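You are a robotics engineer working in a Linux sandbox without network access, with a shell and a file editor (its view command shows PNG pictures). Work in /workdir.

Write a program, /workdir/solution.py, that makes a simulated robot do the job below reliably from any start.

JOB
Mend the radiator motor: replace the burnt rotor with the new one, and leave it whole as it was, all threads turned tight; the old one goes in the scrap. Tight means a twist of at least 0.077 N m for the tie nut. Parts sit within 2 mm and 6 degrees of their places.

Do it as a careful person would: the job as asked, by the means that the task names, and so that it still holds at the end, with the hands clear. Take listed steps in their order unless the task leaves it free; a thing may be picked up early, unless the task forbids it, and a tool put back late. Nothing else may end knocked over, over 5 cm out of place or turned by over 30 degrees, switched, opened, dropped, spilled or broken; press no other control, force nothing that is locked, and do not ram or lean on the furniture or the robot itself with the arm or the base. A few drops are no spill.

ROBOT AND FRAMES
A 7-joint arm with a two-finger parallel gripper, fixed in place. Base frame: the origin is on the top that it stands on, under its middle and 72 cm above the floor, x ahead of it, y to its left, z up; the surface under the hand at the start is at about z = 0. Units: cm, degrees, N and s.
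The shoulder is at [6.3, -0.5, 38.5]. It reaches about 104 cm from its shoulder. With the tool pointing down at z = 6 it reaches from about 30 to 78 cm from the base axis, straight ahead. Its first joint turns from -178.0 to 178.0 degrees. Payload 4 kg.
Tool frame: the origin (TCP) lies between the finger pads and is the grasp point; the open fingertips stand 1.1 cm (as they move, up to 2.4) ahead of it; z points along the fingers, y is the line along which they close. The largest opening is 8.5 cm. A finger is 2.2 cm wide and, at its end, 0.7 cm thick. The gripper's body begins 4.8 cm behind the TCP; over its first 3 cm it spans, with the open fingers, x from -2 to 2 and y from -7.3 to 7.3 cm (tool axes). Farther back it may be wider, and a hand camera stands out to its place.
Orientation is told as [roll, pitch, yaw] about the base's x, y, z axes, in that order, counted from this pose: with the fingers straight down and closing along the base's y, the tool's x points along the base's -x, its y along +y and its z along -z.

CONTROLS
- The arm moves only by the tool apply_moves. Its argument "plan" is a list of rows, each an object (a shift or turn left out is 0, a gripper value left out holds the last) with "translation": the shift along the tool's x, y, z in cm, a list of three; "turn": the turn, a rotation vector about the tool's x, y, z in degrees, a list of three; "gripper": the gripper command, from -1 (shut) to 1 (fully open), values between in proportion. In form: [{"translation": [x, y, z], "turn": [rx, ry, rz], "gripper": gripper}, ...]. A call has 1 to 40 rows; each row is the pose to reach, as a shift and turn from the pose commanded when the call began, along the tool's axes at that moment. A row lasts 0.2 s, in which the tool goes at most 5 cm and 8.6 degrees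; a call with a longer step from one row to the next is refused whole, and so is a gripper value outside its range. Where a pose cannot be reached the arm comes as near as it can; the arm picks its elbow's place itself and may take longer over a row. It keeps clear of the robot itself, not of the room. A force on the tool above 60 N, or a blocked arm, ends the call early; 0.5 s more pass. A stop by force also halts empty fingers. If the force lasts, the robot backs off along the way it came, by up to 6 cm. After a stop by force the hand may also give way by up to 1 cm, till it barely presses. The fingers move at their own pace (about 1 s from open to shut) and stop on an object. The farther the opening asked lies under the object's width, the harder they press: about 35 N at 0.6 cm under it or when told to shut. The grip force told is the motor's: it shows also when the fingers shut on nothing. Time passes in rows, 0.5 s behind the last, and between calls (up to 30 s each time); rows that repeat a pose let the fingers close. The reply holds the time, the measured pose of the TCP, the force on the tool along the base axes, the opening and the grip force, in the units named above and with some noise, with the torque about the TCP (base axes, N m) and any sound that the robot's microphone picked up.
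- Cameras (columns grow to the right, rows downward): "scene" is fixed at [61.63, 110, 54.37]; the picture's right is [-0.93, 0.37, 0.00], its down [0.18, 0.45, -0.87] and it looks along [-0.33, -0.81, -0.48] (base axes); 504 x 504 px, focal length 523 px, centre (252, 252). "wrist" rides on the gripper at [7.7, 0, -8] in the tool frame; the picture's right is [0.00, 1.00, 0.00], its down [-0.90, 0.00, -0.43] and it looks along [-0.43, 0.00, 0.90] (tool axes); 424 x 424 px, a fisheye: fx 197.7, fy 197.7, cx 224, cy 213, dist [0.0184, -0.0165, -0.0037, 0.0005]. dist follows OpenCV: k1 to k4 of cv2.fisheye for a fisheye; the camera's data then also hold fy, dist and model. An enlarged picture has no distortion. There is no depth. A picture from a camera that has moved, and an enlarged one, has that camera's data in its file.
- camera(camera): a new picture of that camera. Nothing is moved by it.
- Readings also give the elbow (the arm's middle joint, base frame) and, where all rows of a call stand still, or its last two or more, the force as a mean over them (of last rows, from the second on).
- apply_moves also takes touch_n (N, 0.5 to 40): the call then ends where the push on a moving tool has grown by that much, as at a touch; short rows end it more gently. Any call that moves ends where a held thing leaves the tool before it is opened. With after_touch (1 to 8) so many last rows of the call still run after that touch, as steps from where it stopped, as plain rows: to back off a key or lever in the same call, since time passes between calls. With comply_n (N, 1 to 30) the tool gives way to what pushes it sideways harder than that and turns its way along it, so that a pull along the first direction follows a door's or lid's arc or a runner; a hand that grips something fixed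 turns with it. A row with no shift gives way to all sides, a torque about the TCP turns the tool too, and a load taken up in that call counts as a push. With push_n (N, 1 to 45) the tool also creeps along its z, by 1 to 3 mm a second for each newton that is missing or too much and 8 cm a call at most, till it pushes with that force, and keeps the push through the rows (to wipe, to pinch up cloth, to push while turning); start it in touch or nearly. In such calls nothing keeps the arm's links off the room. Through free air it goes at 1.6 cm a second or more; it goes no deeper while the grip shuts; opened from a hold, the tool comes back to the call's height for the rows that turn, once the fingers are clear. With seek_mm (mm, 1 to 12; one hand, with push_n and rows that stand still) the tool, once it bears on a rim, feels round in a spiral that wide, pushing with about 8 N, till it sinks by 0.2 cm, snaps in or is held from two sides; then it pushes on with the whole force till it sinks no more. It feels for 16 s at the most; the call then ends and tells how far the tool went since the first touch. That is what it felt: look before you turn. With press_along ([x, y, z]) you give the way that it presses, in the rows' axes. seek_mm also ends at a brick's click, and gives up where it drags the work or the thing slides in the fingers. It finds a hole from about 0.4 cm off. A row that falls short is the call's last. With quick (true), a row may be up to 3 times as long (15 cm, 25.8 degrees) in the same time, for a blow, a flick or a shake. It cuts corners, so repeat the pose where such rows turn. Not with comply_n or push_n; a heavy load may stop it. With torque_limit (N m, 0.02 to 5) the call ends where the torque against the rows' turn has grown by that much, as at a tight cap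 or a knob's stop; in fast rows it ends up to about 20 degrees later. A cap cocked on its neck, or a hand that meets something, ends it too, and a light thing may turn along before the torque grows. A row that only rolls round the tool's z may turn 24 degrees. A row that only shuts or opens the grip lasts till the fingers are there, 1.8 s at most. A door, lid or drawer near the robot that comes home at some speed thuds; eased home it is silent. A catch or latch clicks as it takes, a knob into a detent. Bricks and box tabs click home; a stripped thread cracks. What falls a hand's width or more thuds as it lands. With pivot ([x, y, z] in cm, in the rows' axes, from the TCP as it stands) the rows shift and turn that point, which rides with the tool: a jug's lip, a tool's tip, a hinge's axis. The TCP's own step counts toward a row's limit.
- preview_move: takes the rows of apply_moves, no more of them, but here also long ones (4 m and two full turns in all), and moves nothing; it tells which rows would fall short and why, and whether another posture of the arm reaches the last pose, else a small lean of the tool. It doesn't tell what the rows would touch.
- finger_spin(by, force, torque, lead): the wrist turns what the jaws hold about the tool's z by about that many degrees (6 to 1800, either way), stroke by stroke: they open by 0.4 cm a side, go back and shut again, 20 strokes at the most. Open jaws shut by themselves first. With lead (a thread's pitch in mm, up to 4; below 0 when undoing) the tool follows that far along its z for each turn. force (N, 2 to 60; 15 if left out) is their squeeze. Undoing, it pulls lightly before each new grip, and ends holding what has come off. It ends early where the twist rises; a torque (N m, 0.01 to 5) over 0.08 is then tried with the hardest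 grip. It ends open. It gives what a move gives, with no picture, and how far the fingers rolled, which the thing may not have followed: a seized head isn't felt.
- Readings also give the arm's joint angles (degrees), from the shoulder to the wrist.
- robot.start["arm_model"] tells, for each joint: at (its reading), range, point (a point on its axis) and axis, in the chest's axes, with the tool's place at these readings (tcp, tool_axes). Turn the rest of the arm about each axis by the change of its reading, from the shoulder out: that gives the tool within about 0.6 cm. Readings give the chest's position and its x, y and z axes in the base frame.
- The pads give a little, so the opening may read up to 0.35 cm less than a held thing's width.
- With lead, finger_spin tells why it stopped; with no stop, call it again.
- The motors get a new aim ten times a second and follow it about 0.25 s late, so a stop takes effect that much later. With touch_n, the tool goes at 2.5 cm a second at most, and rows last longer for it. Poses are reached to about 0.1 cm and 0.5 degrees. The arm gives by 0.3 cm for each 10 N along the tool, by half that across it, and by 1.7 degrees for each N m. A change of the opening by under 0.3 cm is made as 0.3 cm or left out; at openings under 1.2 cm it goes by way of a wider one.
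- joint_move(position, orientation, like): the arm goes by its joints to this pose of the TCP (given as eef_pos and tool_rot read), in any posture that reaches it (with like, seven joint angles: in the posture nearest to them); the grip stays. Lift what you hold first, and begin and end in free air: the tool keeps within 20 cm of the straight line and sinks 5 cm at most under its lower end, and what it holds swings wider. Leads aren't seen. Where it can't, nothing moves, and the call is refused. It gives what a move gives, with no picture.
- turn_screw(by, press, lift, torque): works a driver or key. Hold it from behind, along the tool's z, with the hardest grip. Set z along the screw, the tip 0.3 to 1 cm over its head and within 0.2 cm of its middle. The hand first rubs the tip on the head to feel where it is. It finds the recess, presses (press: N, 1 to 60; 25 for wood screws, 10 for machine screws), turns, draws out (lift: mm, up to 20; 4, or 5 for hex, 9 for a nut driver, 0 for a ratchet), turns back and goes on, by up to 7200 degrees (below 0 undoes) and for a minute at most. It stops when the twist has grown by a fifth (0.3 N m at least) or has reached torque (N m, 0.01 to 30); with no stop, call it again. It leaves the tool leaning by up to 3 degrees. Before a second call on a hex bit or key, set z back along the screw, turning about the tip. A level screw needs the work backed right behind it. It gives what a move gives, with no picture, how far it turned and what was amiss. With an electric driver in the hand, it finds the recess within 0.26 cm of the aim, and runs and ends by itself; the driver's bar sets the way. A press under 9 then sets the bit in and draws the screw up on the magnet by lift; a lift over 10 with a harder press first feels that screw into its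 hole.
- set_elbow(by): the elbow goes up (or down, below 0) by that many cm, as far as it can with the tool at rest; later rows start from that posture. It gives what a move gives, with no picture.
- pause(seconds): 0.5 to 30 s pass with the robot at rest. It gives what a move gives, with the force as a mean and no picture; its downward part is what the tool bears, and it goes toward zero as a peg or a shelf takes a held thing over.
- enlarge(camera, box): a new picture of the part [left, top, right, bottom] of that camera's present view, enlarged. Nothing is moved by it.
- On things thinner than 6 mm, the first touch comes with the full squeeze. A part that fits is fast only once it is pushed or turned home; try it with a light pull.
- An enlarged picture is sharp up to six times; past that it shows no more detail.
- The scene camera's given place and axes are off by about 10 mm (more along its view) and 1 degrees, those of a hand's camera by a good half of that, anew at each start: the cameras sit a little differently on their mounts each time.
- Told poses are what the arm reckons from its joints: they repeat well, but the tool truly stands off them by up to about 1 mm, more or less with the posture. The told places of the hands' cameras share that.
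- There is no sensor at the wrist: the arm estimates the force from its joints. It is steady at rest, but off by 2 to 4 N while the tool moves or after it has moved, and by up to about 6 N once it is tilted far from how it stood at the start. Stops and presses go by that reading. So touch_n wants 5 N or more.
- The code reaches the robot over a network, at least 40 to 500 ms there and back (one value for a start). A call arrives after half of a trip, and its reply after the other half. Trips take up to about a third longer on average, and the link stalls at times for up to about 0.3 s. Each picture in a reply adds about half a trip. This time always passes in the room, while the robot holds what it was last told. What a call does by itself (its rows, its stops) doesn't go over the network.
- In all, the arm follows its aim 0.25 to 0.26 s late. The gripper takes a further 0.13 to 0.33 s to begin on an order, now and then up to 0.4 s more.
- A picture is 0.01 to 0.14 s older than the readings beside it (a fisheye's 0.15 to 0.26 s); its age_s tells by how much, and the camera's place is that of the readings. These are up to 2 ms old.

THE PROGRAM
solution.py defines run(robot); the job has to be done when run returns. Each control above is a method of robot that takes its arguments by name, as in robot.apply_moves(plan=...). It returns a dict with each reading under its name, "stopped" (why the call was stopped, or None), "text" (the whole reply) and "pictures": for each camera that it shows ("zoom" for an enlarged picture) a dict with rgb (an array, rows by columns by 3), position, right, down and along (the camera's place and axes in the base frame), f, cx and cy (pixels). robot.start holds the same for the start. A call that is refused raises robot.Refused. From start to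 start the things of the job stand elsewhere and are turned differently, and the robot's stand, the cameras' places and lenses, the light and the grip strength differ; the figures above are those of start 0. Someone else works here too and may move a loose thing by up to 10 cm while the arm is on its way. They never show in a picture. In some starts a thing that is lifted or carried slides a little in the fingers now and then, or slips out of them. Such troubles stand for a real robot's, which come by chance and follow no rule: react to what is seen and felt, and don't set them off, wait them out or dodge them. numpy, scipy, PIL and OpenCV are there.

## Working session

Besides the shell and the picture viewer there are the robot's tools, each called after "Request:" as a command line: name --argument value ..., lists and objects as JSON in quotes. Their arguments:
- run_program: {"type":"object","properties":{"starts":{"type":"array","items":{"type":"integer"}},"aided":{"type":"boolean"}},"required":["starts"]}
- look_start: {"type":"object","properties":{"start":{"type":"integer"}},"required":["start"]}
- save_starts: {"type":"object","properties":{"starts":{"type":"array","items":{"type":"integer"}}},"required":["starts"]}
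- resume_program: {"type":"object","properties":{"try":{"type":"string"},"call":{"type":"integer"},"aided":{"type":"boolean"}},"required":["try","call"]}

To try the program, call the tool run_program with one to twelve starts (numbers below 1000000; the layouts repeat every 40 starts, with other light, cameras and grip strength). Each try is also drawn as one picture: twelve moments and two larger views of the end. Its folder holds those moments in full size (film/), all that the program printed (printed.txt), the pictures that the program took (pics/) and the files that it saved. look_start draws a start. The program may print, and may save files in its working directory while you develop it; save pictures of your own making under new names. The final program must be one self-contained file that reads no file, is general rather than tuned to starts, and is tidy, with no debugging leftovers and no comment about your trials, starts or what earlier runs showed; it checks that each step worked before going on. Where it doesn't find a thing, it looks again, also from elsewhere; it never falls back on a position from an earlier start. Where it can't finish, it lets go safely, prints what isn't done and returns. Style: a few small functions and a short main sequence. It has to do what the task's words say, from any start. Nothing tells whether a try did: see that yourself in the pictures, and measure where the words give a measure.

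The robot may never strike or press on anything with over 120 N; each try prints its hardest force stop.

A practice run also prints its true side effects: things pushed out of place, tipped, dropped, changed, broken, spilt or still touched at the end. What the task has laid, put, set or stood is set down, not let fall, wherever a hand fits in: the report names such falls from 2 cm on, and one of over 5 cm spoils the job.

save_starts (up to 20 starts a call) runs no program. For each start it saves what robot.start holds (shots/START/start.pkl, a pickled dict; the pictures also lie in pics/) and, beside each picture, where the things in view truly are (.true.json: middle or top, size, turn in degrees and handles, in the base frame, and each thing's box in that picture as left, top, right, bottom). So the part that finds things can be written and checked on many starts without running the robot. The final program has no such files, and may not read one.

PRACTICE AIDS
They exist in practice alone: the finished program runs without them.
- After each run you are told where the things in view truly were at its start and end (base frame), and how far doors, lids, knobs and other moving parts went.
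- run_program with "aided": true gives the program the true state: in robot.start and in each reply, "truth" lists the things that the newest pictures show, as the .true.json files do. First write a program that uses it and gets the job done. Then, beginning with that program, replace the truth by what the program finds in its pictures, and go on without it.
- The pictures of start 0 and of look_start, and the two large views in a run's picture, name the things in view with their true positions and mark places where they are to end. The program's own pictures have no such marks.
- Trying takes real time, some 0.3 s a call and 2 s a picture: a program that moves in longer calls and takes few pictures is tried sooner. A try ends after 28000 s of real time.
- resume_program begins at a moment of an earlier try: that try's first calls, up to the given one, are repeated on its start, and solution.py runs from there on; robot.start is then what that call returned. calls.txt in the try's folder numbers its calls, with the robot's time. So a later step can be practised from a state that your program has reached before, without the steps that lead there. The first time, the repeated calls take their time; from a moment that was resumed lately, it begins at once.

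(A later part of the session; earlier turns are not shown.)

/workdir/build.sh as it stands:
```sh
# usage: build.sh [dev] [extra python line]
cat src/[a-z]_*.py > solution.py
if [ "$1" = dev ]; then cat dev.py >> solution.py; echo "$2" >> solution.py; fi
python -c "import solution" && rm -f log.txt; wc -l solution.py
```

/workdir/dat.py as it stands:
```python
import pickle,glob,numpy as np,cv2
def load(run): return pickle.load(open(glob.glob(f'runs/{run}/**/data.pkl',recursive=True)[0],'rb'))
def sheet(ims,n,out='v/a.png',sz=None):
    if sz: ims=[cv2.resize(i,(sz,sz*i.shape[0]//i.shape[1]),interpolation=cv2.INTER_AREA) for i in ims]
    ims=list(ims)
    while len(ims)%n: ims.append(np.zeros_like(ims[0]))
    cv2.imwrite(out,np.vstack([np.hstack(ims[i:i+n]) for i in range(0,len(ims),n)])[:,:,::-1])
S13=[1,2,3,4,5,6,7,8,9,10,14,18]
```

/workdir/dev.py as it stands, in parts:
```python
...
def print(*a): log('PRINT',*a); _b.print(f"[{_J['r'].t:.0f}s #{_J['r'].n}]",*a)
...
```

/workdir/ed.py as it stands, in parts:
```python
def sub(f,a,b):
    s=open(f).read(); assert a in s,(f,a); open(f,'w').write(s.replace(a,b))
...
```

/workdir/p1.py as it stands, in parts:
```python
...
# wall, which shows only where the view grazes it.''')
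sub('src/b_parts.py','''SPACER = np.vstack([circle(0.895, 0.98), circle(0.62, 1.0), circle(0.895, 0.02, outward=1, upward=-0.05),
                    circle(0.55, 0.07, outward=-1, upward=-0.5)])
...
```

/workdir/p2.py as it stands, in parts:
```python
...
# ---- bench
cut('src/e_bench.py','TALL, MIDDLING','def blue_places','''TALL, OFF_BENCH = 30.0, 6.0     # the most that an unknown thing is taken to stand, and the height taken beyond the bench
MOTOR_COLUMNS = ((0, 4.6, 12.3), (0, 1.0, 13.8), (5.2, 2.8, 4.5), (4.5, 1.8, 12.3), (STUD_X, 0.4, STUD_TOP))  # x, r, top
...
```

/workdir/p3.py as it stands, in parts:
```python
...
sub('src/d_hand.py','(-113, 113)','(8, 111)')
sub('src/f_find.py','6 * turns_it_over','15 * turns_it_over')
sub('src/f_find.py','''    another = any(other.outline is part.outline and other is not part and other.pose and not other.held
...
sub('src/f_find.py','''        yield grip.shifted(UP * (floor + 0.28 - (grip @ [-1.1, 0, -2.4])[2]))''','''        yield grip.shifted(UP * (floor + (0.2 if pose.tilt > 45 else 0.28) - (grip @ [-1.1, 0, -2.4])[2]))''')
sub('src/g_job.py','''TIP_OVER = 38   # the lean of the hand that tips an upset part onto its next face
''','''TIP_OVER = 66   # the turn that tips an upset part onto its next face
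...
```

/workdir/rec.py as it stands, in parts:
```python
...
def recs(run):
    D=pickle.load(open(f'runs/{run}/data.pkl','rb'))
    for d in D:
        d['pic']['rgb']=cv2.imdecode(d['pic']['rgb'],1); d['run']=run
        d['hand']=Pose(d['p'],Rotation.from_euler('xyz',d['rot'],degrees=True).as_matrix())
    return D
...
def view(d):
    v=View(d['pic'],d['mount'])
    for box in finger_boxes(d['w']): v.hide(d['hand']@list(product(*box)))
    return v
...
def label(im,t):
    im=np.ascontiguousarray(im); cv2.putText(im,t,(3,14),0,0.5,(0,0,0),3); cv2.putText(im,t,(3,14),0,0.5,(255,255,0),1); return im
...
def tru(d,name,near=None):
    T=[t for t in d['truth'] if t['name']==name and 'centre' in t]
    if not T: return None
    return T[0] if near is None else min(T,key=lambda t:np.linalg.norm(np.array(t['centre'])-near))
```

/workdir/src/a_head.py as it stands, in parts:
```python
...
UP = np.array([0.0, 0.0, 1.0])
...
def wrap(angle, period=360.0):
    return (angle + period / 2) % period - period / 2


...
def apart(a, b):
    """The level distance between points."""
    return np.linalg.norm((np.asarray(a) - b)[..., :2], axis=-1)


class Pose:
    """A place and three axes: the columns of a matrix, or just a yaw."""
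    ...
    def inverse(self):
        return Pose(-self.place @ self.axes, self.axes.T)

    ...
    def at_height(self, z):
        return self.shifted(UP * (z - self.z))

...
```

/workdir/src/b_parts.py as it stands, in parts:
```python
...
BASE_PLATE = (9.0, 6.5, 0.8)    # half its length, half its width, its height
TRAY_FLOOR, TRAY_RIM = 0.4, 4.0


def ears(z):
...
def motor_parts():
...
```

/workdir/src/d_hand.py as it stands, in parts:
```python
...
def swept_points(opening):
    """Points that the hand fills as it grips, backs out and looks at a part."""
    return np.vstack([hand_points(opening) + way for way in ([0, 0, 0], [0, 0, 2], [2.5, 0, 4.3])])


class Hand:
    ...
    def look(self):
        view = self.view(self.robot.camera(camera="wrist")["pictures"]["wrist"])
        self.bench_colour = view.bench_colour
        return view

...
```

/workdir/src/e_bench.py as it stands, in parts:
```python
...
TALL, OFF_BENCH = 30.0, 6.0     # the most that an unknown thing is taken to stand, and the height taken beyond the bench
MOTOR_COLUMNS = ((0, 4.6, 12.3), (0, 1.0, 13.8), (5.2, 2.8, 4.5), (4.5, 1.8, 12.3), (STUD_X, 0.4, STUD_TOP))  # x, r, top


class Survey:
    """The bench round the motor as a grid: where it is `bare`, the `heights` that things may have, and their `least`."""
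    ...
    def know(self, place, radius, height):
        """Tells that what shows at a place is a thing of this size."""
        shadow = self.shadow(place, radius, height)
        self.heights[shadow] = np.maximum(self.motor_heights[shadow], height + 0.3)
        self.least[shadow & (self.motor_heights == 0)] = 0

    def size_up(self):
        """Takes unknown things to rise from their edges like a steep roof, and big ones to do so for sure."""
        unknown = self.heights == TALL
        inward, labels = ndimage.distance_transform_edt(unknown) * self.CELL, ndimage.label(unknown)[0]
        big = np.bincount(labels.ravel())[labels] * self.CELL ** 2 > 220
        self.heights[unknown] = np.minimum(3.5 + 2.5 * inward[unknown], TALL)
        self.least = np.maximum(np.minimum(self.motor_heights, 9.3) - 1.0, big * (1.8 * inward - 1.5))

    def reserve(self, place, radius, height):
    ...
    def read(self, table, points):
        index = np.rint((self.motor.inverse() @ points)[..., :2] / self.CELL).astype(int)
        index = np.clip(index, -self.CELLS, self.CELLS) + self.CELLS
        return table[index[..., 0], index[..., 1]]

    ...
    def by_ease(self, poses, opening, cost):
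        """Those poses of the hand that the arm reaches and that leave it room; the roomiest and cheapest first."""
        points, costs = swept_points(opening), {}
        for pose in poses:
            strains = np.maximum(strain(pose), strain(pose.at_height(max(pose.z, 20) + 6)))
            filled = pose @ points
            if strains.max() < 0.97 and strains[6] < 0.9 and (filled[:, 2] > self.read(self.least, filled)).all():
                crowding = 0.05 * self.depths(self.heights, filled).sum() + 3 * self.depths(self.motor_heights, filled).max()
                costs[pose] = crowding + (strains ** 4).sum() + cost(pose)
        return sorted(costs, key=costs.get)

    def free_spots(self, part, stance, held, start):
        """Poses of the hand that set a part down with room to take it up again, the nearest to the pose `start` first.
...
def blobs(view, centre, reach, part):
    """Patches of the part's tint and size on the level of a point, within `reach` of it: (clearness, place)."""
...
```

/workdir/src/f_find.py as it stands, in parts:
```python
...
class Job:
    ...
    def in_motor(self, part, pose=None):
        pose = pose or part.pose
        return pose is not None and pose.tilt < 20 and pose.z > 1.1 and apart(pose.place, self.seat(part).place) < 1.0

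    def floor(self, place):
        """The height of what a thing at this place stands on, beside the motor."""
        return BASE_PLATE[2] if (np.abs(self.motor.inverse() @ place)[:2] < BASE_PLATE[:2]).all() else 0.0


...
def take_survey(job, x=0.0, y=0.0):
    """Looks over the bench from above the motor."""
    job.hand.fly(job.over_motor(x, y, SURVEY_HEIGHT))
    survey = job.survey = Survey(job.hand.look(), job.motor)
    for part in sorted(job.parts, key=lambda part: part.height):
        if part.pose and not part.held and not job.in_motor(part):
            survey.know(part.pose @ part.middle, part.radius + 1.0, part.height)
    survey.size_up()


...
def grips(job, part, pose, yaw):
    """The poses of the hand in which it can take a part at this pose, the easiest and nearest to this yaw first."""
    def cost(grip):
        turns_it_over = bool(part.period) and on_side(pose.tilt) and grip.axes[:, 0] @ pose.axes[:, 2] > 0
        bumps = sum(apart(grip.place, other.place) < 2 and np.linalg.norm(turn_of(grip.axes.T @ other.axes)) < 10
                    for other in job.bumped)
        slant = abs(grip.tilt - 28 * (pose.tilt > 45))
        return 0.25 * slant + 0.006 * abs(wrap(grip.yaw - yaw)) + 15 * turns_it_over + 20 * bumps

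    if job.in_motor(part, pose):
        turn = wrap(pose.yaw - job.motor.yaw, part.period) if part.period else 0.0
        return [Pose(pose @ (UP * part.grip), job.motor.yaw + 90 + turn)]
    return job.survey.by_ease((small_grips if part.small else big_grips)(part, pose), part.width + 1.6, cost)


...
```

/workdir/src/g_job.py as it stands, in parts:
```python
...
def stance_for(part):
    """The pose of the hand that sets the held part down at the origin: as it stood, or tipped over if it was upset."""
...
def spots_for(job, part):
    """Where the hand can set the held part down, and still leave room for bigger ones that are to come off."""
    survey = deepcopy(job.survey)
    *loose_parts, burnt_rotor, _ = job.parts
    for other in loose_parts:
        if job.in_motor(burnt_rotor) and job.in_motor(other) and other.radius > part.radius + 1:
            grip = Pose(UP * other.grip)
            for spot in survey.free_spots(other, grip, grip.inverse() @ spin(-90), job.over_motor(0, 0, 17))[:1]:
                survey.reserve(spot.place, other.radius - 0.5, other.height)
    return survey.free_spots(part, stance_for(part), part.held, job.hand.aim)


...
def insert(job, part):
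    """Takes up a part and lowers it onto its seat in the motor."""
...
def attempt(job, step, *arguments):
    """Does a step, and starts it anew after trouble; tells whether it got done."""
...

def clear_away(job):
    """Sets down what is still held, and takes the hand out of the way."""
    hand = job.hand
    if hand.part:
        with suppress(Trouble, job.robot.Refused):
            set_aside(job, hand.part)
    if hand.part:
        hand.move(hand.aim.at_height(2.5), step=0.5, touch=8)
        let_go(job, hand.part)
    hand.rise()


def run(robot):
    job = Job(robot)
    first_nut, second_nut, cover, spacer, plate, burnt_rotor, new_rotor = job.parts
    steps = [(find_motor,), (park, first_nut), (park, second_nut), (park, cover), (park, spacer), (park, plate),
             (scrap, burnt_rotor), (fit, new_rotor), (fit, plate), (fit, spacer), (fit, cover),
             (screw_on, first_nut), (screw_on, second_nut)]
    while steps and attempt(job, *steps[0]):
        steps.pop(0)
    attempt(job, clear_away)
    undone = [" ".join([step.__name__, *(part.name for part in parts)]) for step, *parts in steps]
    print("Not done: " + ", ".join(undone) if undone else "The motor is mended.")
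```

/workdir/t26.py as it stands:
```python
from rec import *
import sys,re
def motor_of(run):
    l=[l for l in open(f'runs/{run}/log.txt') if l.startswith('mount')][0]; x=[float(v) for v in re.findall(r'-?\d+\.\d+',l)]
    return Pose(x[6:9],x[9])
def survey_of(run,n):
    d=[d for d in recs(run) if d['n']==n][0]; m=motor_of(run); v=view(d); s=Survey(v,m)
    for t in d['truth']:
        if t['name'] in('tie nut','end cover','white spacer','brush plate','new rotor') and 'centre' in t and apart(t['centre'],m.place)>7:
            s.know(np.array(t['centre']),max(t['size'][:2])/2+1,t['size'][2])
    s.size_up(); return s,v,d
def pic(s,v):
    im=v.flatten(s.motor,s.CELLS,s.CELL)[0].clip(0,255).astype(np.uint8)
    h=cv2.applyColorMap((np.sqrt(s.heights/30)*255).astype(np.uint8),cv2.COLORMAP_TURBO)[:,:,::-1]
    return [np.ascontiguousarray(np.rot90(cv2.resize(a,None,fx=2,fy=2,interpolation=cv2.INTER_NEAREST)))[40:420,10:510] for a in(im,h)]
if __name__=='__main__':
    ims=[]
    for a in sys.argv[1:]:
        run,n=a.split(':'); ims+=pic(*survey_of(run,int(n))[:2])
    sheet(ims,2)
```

```bash
cd /workdir; grep -n "met something" -B7 runs/026_start27/log.txt | cut -c1-170 | head -30;  grep -n "met something" -B5 runs/026_start39/log.txt | cut -c1-170 | head -20; grep -n "met something" -B2 runs/026_start4/log.txt | cut -c1-170 | head -20
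```

```text
427-#476 892s apply_ grip<hover<locate m[-0.03 -0.01 37.98] y90.0 t0.1 F[0 0 -0] w2.77 q[-2 -56] 
428-#477 895s joint_ fly<hover<locate m[-10.50 -1.95 19.89] y49.7 t0.1 F[1 -1 1] w2.77 q[1 -84] 
429-#478 901s apply_ move<approach<fly m[-10.49 -1.94 7.04] y49.7 t0.0 F[0 -0 3] w2.77 q[1 -83] 
430-   RECOG first tie nut fit 0.93 m[-12.15 -3.86 0.04] y-100.4 t0.0 tie nut err[-0.08 0.12 0.04] dyaw-0.5 ttilt0
431-#480 902s apply_ grip<straddle<take_hold m[-10.48 -1.94 7.06] y49.7 t0.0 F[1 -0 3] w2.77 q[1 -83] 
432-#481 905s apply_ move<approach<straddle m[-12.12 -3.87 4.36] y49.7 t0.1 F[1 1 3] w2.77 q[0 -80] 
433-#482 906s apply_ move<approach<straddle m[-12.08 -3.81 4.17] y49.6 t0.5 F[-0 0 2] w2.77 q[1 -80] stopped in row 3: TOUCH
434:PRINT pick_squarely: the hand met something on its way
586-#637 1361s joint_ fly<hover<locate m[1.50 -13.61 19.91] y5.1 t0.3 F[-2 -1 0] w3.41 q[0 -17] 
587-#638 1367s apply_ move<approach<fly m[1.54 -13.56 6.99] y5.2 t0.3 F[-1 -2 -0] w3.41 q[0 -17] 
588-   RECOG spacer fit 0.80 m[-1.03 -13.76 -0.08] y135.0 t0.0 white spacer err[0.03 0.10 -0.08] dyaw7.0 ttilt0
589-#640 1368s apply_ grip<straddle<take_hold m[1.55 -13.56 6.99] y5.2 t0.3 F[-1 -2 -0] w3.41 q[0 -17] 
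590-#641 1371s apply_ move<approach<straddle m[-0.78 -13.70 5.10] y5.2 t0.5 F[1 -1 2] w3.41 q[-0 -16] stopped in row 9: TOUCH
591:PRINT pick_squarely: the hand met something on its way
558-#707 1150s apply_ move<approach<straddle m[-11.45 6.40 4.28] y45.2 t0.2 F[0 -0 0] w3.4 q[-1 38] 
559-#708 1152s apply_ move<approach<straddle m[-11.43 6.40 3.09] y45.2 t0.2 F[-1 -1 8] w3.45 q[-2 39] 
560:PRINT pick_squarely: the hand met something on its way
--
570-#719 1173s apply_ move<approach<straddle m[-11.39 6.40 4.29] y105.0 t0.2 F[1 1 -1] w3.4 q[1 102] 
571-#720 1174s apply_ move<approach<straddle m[-11.39 6.39 3.08] y105.0 t0.4 F[-1 -4 7] w3.48 q[1 102] 
572:PRINT pick_squarely: the hand met something on its way
--
644-#810 1295s apply_ move<approach<straddle m[-8.91 11.66 4.30] y85.1 t0.1 F[0 -1 1] w3.35 q[1 87] 
645-#811 1296s apply_ move<approach<straddle m[-9.19 11.68 3.20] y85.1 t0.7 F[0 0 8] w3.45 q[1 87] 
646:PRINT pick_squarely: the hand met something on its way
--
768-#954 1520s apply_ move<approach<straddle m[-12.45 12.59 4.27] y67.1 t0.2 F[1 0 -1] w3.4 q[-0 68] 
769-#955 1521s apply_ move<approach<straddle m[-12.53 12.67 3.25] y67.2 t0.5 F[-1 -3 8] w3.48 q[-0 69] 
770:PRINT pick_squarely: the hand met something on its way
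```

```bash
cd /workdir; python - <<'E'
from rec import *
from t26 import motor_of
for run in ['026_start4','026_start27','026_start39','026_start9']:
    D=recs(run); m=motor_of(run); seen={}
    for d in D[:30]:
        for t in d['truth']:
            if 'centre' in t and t['name'] not in('tie nut',): seen[(t['name'],tuple(np.round(np.array(t['centre'])/3).tolist()))]=t
    print(run)
    for k,t in seen.items():
        if any(w in k[0] for w in('new','pulley','leaf','sheet','tray')): print('  ',k[0],(m.inverse()@t['centre']).round(1),t['size'],round(wrap(t['yaw']-m.yaw)))
print({k[0] for k in seen})
E
```

```text
026_start4
   new rotor [-0.9 11.   5.5] [7.6, 7.6, 11.0] 81
   leaflet [  7.8 -26.1  13.3] [42.0, 19.3, 26.5] 177
   old pulley [20.9  1.2  1.7] [10.4, 10.4, 3.3] -180
   scrap tray [-24.    4.1   2. ] [17.0, 14.0, 4.0] -180
   old pulley [-27.  -16.9   1.7] [10.4, 10.4, 3.3] -180
026_start27
   new rotor [-19.6  -2.5   5.5] [7.6, 7.6, 11.0] 18
   leaflet [-2.7 24.  13.3] [42.0, 19.3, 26.5] 2
   old pulley [-19.6  -2.5   1.7] [10.4, 10.4, 3.3] 18
   scrap tray [24. -4.  2.] [17.0, 14.0, 4.0] 0
   old pulley [27.  17.   1.7] [10.4, 10.4, 3.3] 0
026_start39
   new rotor [20.6 -7.7  5.5] [7.6, 7.6, 11.0] 160
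   old pulley [20.6 -7.7  1.7] [10.4, 10.4, 3.3] 160
   scrap tray [-24.1   4.    2. ] [17.0, 14.0, 4.0] 180
   leaflet [ 12.8 -32.   13.3] [42.0, 19.3, 26.5] 166
   old pulley [-27.1 -17.1   1.7] [10.4, 10.4, 3.3] 180
026_start9
   new rotor [-17.9  -1.    5.5] [7.6, 7.6, 11.0] 19
   old pulley [-17.9  -1.    1.7] [10.4, 10.4, 3.3] 19
   leaflet [-10.7  25.3  13.3] [42.0, 19.3, 26.5] -15
   scrap tray [23.9 -3.8  2. ] [17.0, 14.0, 4.0] 0
   old pulley [26.8 17.1  1.7] [10.4, 10.4, 3.3] 0
{'end cover', 'new rotor', 'leaflet', 'scrap tray', 'brush plate', 'old pulley'}
```

View /workdir/shots/4/pics/000_scene.png

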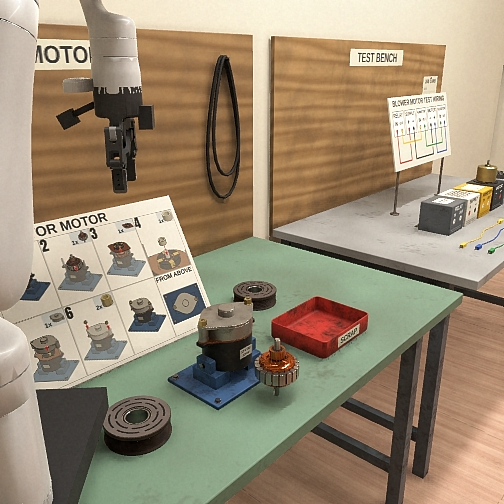

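```bash
cd /workdir; python - <<'E'
import json,glob,numpy as np
for s in range(40):
    T={}
    for f in glob.glob(f'shots/{s}/pics/*.true.json')+glob.glob(f'shots/{s}/*.true.json'):
        J=json.load(open(f)); J=J if isinstance(J,list) else J.get('things',J)
        for t in J:
            if 'centre' in t: T[(t['name'],tuple(t['centre']))]=t
    g=lambda n:[t for k,t in T.items() if k[0]==n]
    r=g('new rotor'); c=g('end cover')
    if not r or not c: print(s,'?',len(r),len(c)); continue
    r=np.array(r[0]['centre']); c=np.array(c[0]['centre'])
    print(s,'rotor-motor %.0f'%np.linalg.norm((r-c)[:2]),'z',r[2],'pulley %.1f'%min([np.linalg.norm((np.array(p['centre'])-r)[:2]) for p in g('old pulley')]+[99]),end=' | ')
E
```

```text
0 rotor-motor 24 z 5.5 pulley 0.0 | 1 rotor-motor 25 z 5.5 pulley 0.0 | 2 rotor-motor 24 z 5.5 pulley 0.0 | 3 rotor-motor 22 z 5.5 pulley 0.0 | 4 rotor-motor 11 z 5.5 pulley 24.0 | 5 rotor-motor 19 z 5.5 pulley 0.0 | 6 rotor-motor 19 z 5.5 pulley 0.0 | 7 rotor-motor 18 z 5.5 pulley 99.0 | 8 rotor-motor 24 z 5.5 pulley 55.8 | 9 rotor-motor 18 z 5.5 pulley 0.0 | 10 rotor-motor 26 z 5.5 pulley 0.0 | 11 rotor-motor 20 z 5.5 pulley 0.0 | 12 rotor-motor 23 z 5.5 pulley 99.0 | 13 rotor-motor 23 z 5.5 pulley 99.0 | 14 rotor-motor 21 z 5.5 pulley 0.0 | 15 rotor-motor 19 z 5.5 pulley 99.0 | 16 rotor-motor 24 z 5.5 pulley 0.0 | 17 rotor-motor 24 z 5.5 pulley 0.0 | 18 rotor-motor 18 z 5.5 pulley 0.0 | 19 rotor-motor 18 z 5.5 pulley 0.0 | 20 rotor-motor 19 z 5.5 pulley 99.0 | 21 rotor-motor 22 z 5.5 pulley 0.0 | 22 rotor-motor 22 z 5.5 pulley 52.1 | 23 rotor-motor 19 z 5.5 pulley 99.0 | 24 rotor-motor 20 z 5.5 pulley 0.0 | 25 rotor-motor 21 z 5.5 pulley 99.0 | 26 rotor-motor 20 z 5.5 pulley 99.0 | 27 rotor-motor 20 z 5.5 pulley 50.5 | 28 rotor-motor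 24 z 5.5 pulley 0.0 | 29 rotor-motor 25 z 5.5 pulley 0.0 | 30 rotor-motor 18 z 5.5 pulley 99.0 | 31 rotor-motor 25 z 5.5 pulley 0.0 | 32 rotor-motor 23 z 5.5 pulley 0.0 | 33 rotor-motor 24 z 5.5 pulley 99.0 | 34 rotor-motor 21 z 5.5 pulley 53.2 | 35 rotor-motor 21 z 5.5 pulley 0.0 | 36 rotor-motor 17 z 5.5 pulley 99.0 | 37 rotor-motor 25 z 5.5 pulley 0.0 | 38 rotor-motor 24 z 5.5 pulley 0.0 | 39 rotor-motor 22 z 5.5 pulley 99.0 | 
```

```bash
cd /workdir; cat runs/026_start9/printed.txt | head -20; grep -n "RECOG first" runs/026_start9/log.txt | awk '{print}' | grep -E "err\[-?0\.[0-9]+ -?0\.[0-9]+" | tail -22 | cut -c1-150
```

```text
[415s #133] DRILL first tie nut #107 askew [10.7 -10.2 0.5] t0 OK 53s
[516s #284] pick_squarely: the hand met something on its way
[651s #441] pick_squarely: the first tie nut was not found
[782s #595] pick_squarely: the first tie nut was not found
[903s #742] pick_squarely: the first tie nut was not found
[1026s #895] pick_squarely: the first tie nut was not found
[1162s #1048] pick_squarely: the first tie nut was not found
[1164s #1049] DRILL first tie nut #151 t=0.2 [6.9 -3.4 1.3] t0 FAILED 717s
[1698s #1269] DRILL spacer #1180 askew [15.6 20.6 0.5] t180 OK 127s
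[1729s #1288] DRILL floor spacer [3.3 -16.4 -71.5] t0
343:   RECOG first tie nut fit 0.84 m[7.02 -3.65 0.79] y-68.8 t0.0 tie nut err[0.14 -0.22 -0.01] dyaw0.2 ttilt0
348:   RECOG first tie nut fit 0.86 m[6.96 -3.63 0.86] y-68.6 t0.0 tie nut err[0.08 -0.20 0.06] dyaw0.4 ttilt0
349:   RECOG first tie nut fit 0.00 m[-5.69 -0.03 12.30] y-60.3 t0.0 tie nut err[0.15 -0.13 -0.00] dyaw-0.3 ttilt0
373:   RECOG first tie nut fit 0.00 m[-5.63 0.01 12.59] y-60.0 t0.0 tie nut err[0.22 -0.09 0.29] dyaw-0.0 ttilt0
414:   RECOG first tie nut fit 0.00 m[-5.65 -0.11 12.62] y-60.4 t0.0 tie nut err[0.20 -0.21 0.32] dyaw-0.4 ttilt0
425:   RECOG first tie nut fit 0.00 m[-5.69 -0.02 12.32] y-60.3 t0.0 tie nut err[0.16 -0.13 0.02] dyaw-0.3 ttilt0
428:   RECOG first tie nut fit 0.83 m[7.03 -3.61 0.74] y-67.8 t0.0 tie nut err[0.15 -0.18 -0.06] dyaw1.1 ttilt0
432:   RECOG first tie nut fit 0.87 m[6.95 -3.61 0.86] y-68.9 t0.0 tie nut err[0.07 -0.18 0.06] dyaw0.1 ttilt0
433:   RECOG first tie nut fit 0.00 m[-5.70 -0.02 12.32] y-60.5 t0.0 tie nut err[0.15 -0.12 0.02] dyaw-0.5 ttilt0
457:   RECOG first tie nut fit 0.00 m[-5.66 0.02 12.60] y-59.7 t0.0 tie nut err[0.19 -0.08 0.30] dyaw0.2 ttilt0
491:   RECOG first tie nut fit 0.00 m[-5.65 -0.09 12.62] y-59.9 t0.0 tie nut err[0.20 -0.19 0.32] dyaw0.1 ttilt0
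503:   RECOG first tie nut fit 0.00 m[-5.73 -0.03 12.30] y-60.0 t0.0 tie nut err[0.12 -0.13 0.00] dyaw-0.0 ttilt0
506:   RECOG first tie nut fit 0.82 m[7.00 -3.64 0.78] y-68.4 t0.0 tie nut err[0.12 -0.21 -0.02] dyaw0.6 ttilt0
511:   RECOG first tie nut fit 0.86 m[6.96 -3.60 0.83] y-8.9 t0.0 tie nut err[0.08 -0.17 0.03] dyaw0.1 ttilt0
512:   RECOG first tie nut fit 0.00 m[-5.73 -0.01 12.31] y-60.1 t0.0 tie nut err[0.12 -0.11 0.01] dyaw-0.2 ttilt0
535:   RECOG first tie nut fit 0.00 m[-5.67 0.04 12.61] y-59.9 t0.0 tie nut err[0.18 -0.07 0.31] dyaw0.1 ttilt0
575:   RECOG first tie nut fit 0.00 m[-5.65 -0.10 12.69] y-59.8 t0.0 tie nut err[0.20 -0.20 0.39] dyaw0.2 ttilt0
587:   RECOG first tie nut fit 0.00 m[-5.70 -0.04 12.36] y-60.2 t0.0 tie nut err[0.15 -0.14 0.06] dyaw-0.3 ttilt0
590:   RECOG first tie nut fit 0.81 m[7.00 -3.61 0.74] y-11.8 t0.0 tie nut err[0.12 -0.18 -0.06] dyaw-2.8 ttilt0
595:   RECOG first tie nut fit 0.85 m[7.01 -3.62 0.78] y-69.2 t0.0 tie nut err[0.13 -0.19 -0.02] dyaw-0.2 ttilt0
596:   RECOG first tie nut fit 0.00 m[-5.71 -0.08 12.40] y-60.4 t0.0 tie nut err[0.13 -0.18 0.10] dyaw-0.4 ttilt0
619:   RECOG first tie nut fit 0.00 m[-5.66 0.01 12.55] y-59.8 t0.0 tie nut err[0.19 -0.09 0.25] dyaw0.2 ttilt0
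```

```bash
cd /workdir; cat ed.py; cat > /tmp/e.py <<'E'
import sys; sys.path.insert(0,'/workdir')
from ed import *
sub('src/e_bench.py','''        """Takes unknown things to rise from their edges like a steep roof, and big ones to do so for sure."""
        unknown = self.heights == TALL
        inward, labels = ndimage.distance_transform_edt(unknown) * self.CELL, ndimage.label(unknown)[0]
        big = np.bincount(labels.ravel())[labels] * self.CELL ** 2 > 220
        self.heights[unknown] = np.minimum(3.5 + 2.5 * inward[unknown], TALL)
        self.least = np.maximum(np.minimum(self.motor_heights, 9.3) - 1.0, big * (1.8 * inward - 1.5))
''','''        """Unknown things may rise from their edges like a steep roof; big ones do so for sure from their near edge."""
        unknown = self.heights == TALL
        inward, labels = ndimage.distance_transform_edt(unknown) * self.CELL, ndimage.label(unknown)[0]
        big = unknown & (np.bincount(labels.ravel())[labels] * self.CELL ** 2 > 220)
        eye = self.view.camera.place
        toward = (eye - self.points) / (apart(self.points, eye)[..., None] + 1e-9)
        behind = big * sum(self.read(big, self.points + toward * step) for step in range(1, 16))
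        self.least = np.maximum(np.minimum(self.motor_heights, 9.3) - 1.0, 1.8 * behind)
        self.heights[unknown] = np.clip(3.5 + 2.5 * inward, self.least, TALL)[unknown]
''')
sub('src/e_bench.py','''                costs[pose] = crowding + (strains ** 4).sum() + cost(pose)
''','''                contact = np.clip(self.read(self.heights, filled) - filled[:, 2], 0, 1).max()
                costs[pose] = crowding + 3 * contact + (strains ** 4).sum() + cost(pose)
''')
sub('src/f_find.py','''    def floor(self, place):''','''    def spares_new_rotor(self, part, pose):
        """Whether the hand keeps well away from the new rotor, which topples easily, as it handles a part."""
        rotor = self.parts[-1]
        if part is rotor or not rotor.pose or self.in_motor(rotor):
            return True
        points = rotor.pose.inverse() @ (pose @ swept_points(part.width + 1.6))
        return not any(((apart(points, 0) < radius) & (points[:, 2] < top)).any() for radius, top in ROTOR_COLUMNS)

    def floor(self, place):''')
sub('src/f_find.py','''    survey = job.survey = Survey(job.hand.look(), job.motor)
''','''    survey = job.survey = Survey(job.hand.look(), job.motor)
    new_rotor = job.parts[-1]
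    if not new_rotor.held and not job.in_motor(new_rotor):
        for _, place in blobs(survey.view, job.motor @ (UP * WINDINGS), 40, new_rotor)[:1]:
            new_rotor.pose = Pose(place).at_height(0)
''')
sub('src/f_find.py','''    return job.survey.by_ease((small_grips if part.small else big_grips)(part, pose), part.width + 1.6, cost)
''','''    poses = [grip for grip in (small_grips if part.small else big_grips)(part, pose) if job.spares_new_rotor(part, grip)]
    return job.survey.by_ease(poses, part.width + 1.6, cost)
''')
sub('src/g_job.py','''    return survey.free_spots(part, stance_for(part), part.held, job.hand.aim)
''','''    spots = survey.free_spots(part, stance_for(part), part.held, job.hand.aim)
    return [spot for spot in spots if job.spares_new_rotor(part, spot)]
''')
sub('src/b_parts.py','''TRAY_FLOOR, TRAY_RIM = 0.4, 4.0
''','''TRAY_FLOOR, TRAY_RIM = 0.4, 4.0
WINDINGS = 7.0      # the height of the copper on a rotor
''')
sub('src/e_bench.py','''  # x, r, top
''','''  # x, r, top
ROTOR_COLUMNS = ((5.0, 8.5), (2.6, 10.0), (1.7, 11.8))     # r and top, with a margin
''')
E
python /tmp/e.py; cat > t31.py <<'E'
from rec import *
from t26 import motor_of
import sys
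rotor=motor_parts()[-1]; E=[]
for run in sorted(r[5:] for p in sys.argv[1:] for r in glob.glob('runs/'+p)):
    try: m=motor_of(run)
    except Exception: continue
    out=[]
    for d in recs(run):
        if d['who'].startswith('look<take_survey'):
            t=tru(d,'new rotor')
            if t is None or t['centre'][2]>6 or t['centre'][2]<5 or t['tilt']>5: continue
            b=blobs(view(d),m@(UP*WINDINGS),40,rotor)
            if not b: out.append((0,0,99)); continue
            out.append((b[0][0],b[1][0] if len(b)>1 else 0,apart(b[0][1],t['centre'])))
    if out: o=np.array(out); print(run,len(o),'min score %.2f second %.2f err max %.1f med %.1f'%(o[:,0].min(),o[:,1].max(),o[:,2].max(),np.median(o[:,2])))
E
python t31.py '022*' '024*' '026*'
```

```text
def sub(f,a,b):
    s=open(f).read(); assert a in s,(f,a); open(f,'w').write(s.replace(a,b))
def cut(f,a,b,new=''):
    s=open(f).read(); i=s.index(a); j=s.index(b,i); open(f,'w').write(s[:i]+new+s[j:])
022_start1 9 min score 0.20 second 0.00 err max 0.9 med 0.8
022_start10 9 min score 0.19 second 0.00 err max 0.9 med 0.6
022_start14 9 min score 0.22 second 0.00 err max 0.6 med 0.4
022_start2 10 min score 0.21 second 0.00 err max 1.0 med 0.8
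022_start27 9 min score 0.21 second 0.00 err max 0.7 med 0.7
022_start3 10 min score 0.22 second 0.00 err max 0.8 med 0.6
022_start39 9 min score 0.19 second 0.00 err max 0.8 med 0.5
022_start4 9 min score 0.12 second 0.00 err max 1.2 med 1.0
022_start5 9 min score 0.22 second 0.00 err max 0.8 med 0.8
022_start7 9 min score 0.20 second 0.00 err max 0.9 med 0.7
022_start8 9 min score 0.22 second 0.00 err max 0.9 med 0.9
022_start9 10 min score 0.21 second 0.00 err max 0.9 med 0.9
024_start1 9 min score 0.19 second 0.00 err max 1.0 med 0.8
024_start11 10 min score 0.21 second 0.00 err max 0.9 med 0.9
024_start12 9 min score 0.19 second 0.00 err max 0.9 med 0.9
024_start14 9 min score 0.20 second 0.00 err max 0.7 med 0.4
024_start15 9 min score 0.23 second 0.00 err max 0.9 med 0.6
024_start17 11 min score 0.20 second 0.00 err max 0.9 med 0.6
024_start18 13 min score 0.19 second 0.00 err max 1.0 med 0.8
024_start19 9 min score 0.18 second 0.00 err max 0.8 med 0.8
024_start2 10 min score 0.19 second 0.00 err max 1.0 med 0.9
024_start21 9 min score 0.18 second 0.00 err max 1.0 med 1.0
024_start27 9 min score 0.21 second 0.00 err max 1.0 med 0.7
024_start9 10 min score 0.21 second 0.00 err max 0.9 med 0.9
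026_start1 21 min score 0.18 second 0.00 err max 0.9 med 0.8
026_start27 24 min score 0.19 second 0.00 err max 0.9 med 0.7
026_start39 25 min score 0.14 second 0.00 err max 0.8 med 0.5
026_start4 30 min score 0.00 second 0.00 err max 99.0 med 1.1
026_start9 48 min score 0.18 second 0.00 err max 1.2 med 0.9
```

```bash
cd /workdir; cat > t31.py <<'E'
from rec import *
from t26 import motor_of
import sys
rotor=motor_parts()[-1]; E={}
for run in sorted(r[5:] for p in sys.argv[1:] for r in glob.glob('runs/'+p)):
    m=motor_of(run)
    for d in [d for d in recs(run) if d['who'].startswith('look<take_survey')][::2]:
        t=tru(d,'new rotor')
        if t is None or t['centre'][2]>6 or t['centre'][2]<5 or t['tilt']>5: continue
        for z in (5,5.5,6,7):
            b=blobs(view(d),m@(UP*z),40,rotor)
            if b: E.setdefault(z,[]).append(apart(b[0][1],t['centre']))
            elif z==5: print('none',run,d['n'],m.inverse()@d['p'],d['w'])
for z,e in E.items(): print(z,np.median(e),np.max(e))
E
python t31.py '022*' '026_start4'
```

```text
none 026_start4 245 [ 0.013 10.027 38.   ] 2.85
5 0.36530341596072025 1.6662832892398591
5.5 0.32626200206444544 1.830983342360054
6 0.388946973714543 1.8456706098326414
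7 0.7879086241436932 2.289650628371066
```

```bash
cd /workdir; cat > /tmp/e.py <<'E'
import sys; sys.path.insert(0,'/workdir')
from ed import *
sub('src/b_parts.py','''WINDINGS = 7.0      # the height of the copper on a rotor
''','')
sub('src/f_find.py','''job.motor @ (UP * WINDINGS), 40''','''job.motor @ new_rotor.middle, 40''')
E
python /tmp/e.py; cat > t32.py <<'E'
from rec import *
from t26 import *
import sys
class J(Job):
    def __init__(s,m): s.parts=motor_parts(); s.motor=m; s.bumped=[]
def job_at(run,n):
    d=[d for d in recs(run) if d['n']<=n and d['who'].startswith('look<take_survey')][-1]; m=motor_of(run); j=J(m)
    s=j.survey=Survey(view(d),m); r=j.parts[-1]
    for _,p in blobs(s.view,m@r.middle,40,r)[:1]: r.pose=Pose(p).at_height(0); s.know(p,4.8,11)
    for t in d['truth']:
        if t['name'] in('tie nut','end cover','white spacer','brush plate') and 'centre' in t and apart(t['centre'],m.place)>7:
            s.know(np.array(t['centre']),max(t['size'][:2])/2+1,t['size'][2])
    s.size_up(); return j
if __name__=='__main__':
    ims=[]
    for run,n,k,xyz,yaw in [('026_start4',705,3,(-11.45,6.4,0),0),('026_start4',769,3,(-5.8,6.7,0),0),('026_start4',806,3,(-8.9,11.8,0),0),('026_start4',950,3,(-12.5,12.6,0),0),('026_start27',479,0,(-12.15,-3.86,0),-100.4),('026_start39',639,3,(-1,-13.76,0),0),('026_start9',300,0,(7,-3.6,0.8),-68.8),('026_start9',270,0,(22.4,19.3,0),0)]:
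        j=job_at(run,n); part=j.parts[k]; p=j.motor@Pose(xyz,yaw); j.survey.know(p@part.middle,part.radius+1,1.0)
        G=grips(j,part,p,j.motor.yaw+90); print(run,n,len(G),[(round(wrap(g.yaw-j.motor.yaw)),round(g.tilt)) for g in G[:6]])
        if n in(705,479,639,270):
            s=j.survey; a=pic(s,s.view); s.heights=s.least.clip(0,30); ims+=[a[0],pic(s,s.view)[1]]
    sheet(ims,2)
E
python t32.py
```

```text
026_start4 705 24 [(-10, 0), (-30, 0), (10, 15), (-10, 15), (30, 15), (-30, 15)]
026_start4 769 0 []
026_start4 806 39 [(50, 0), (30, 0), (10, 0), (-10, 0), (-130, 0), (-150, 0)]
026_start4 950 41 [(90, 0), (110, 0), (130, 0), (-30, 0), (-50, 0), (150, 0)]
026_start27 479 0 []
026_start39 639 19 [(10, 0), (30, 0), (150, 0), (-30, 0), (-10, 0), (170, 0)]
026_start9 300 0 []
026_start9 270 0 []
```

View /workdir/v/a.png

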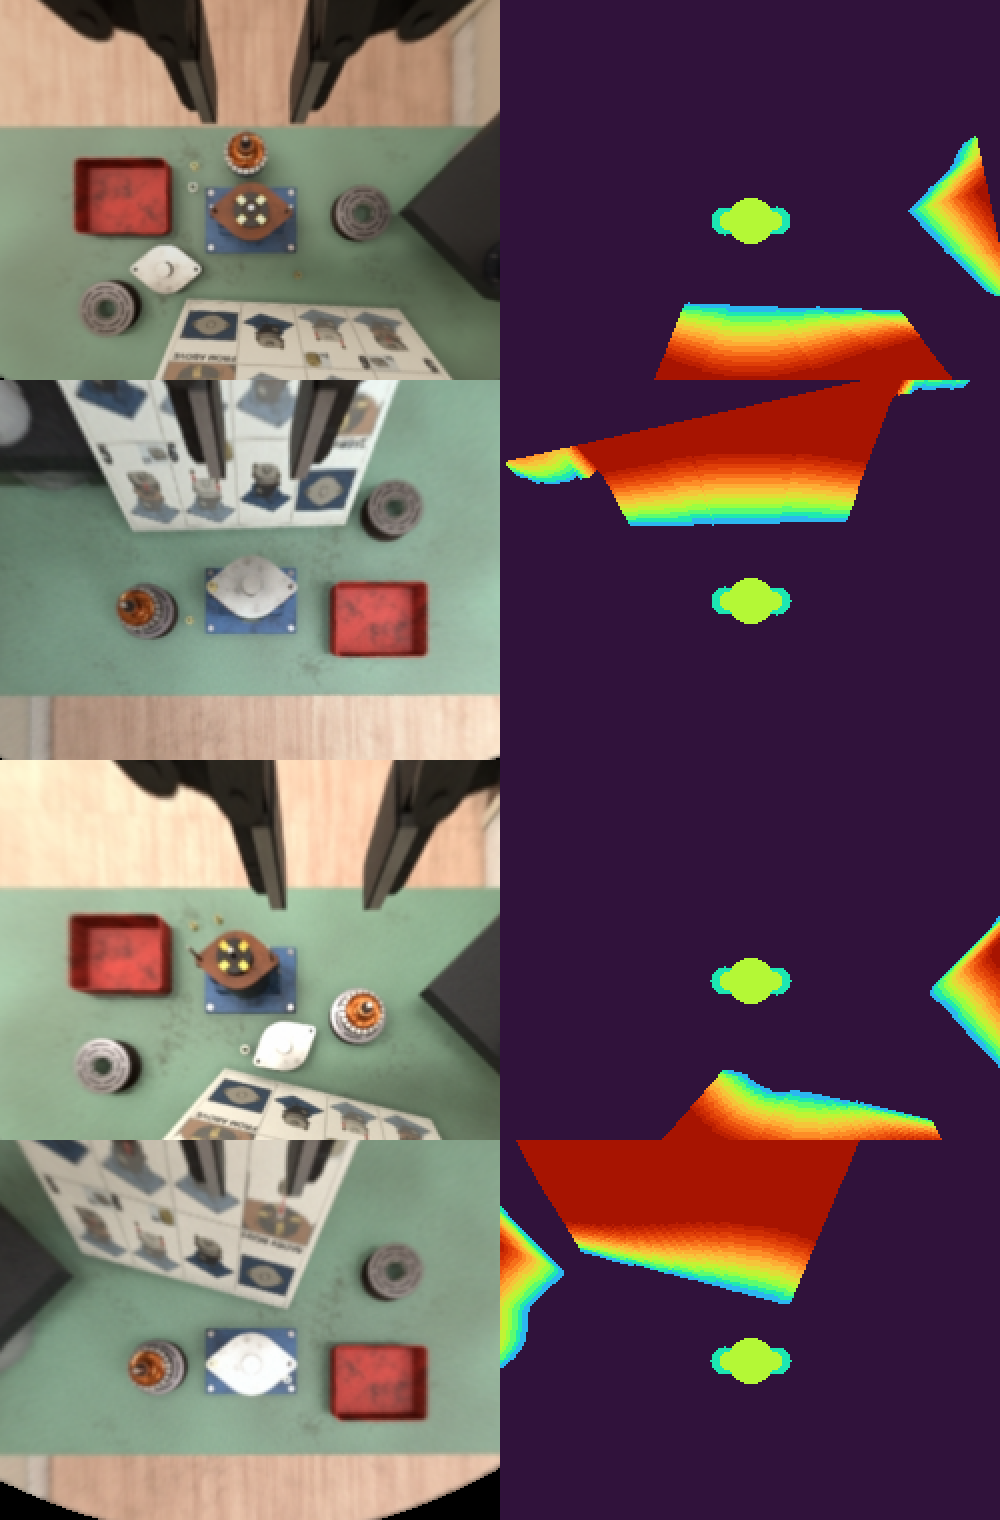

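```bash
cd /workdir; cat > /tmp/e.py <<'E'
import sys; sys.path.insert(0,'/workdir')
from ed import *
sub('src/g_job.py','''def clear_away(job):''','''def can_wait(job, step, *parts):
    """A part that has fallen where the hand can't get at it yet is sought again when it is needed."""
    return step is park and not job.hand.part and not job.in_motor(parts[0])


def clear_away(job):''')
sub('src/g_job.py','''    while steps and attempt(job, *steps[0]):''','''    while steps and (attempt(job, *steps[0]) or can_wait(job, *steps[0])):''')
E
python /tmp/e.py; sh build.sh dev; ls runs | grep -E "^0(13|16|17|19|22|24)_" | sed 's/.*start//' | sort -n | uniq -c | awk '{printf "%s:%s ",$2,$1}'
```

```text
1282 solution.py
0:2 1:5 2:5 3:4 4:3 5:3 6:2 7:3 8:3 9:4 10:3 11:2 12:2 13:1 14:4 15:2 16:1 17:2 18:3 19:2 21:2 26:1 27:2 31:1 37:1 39:1 
```

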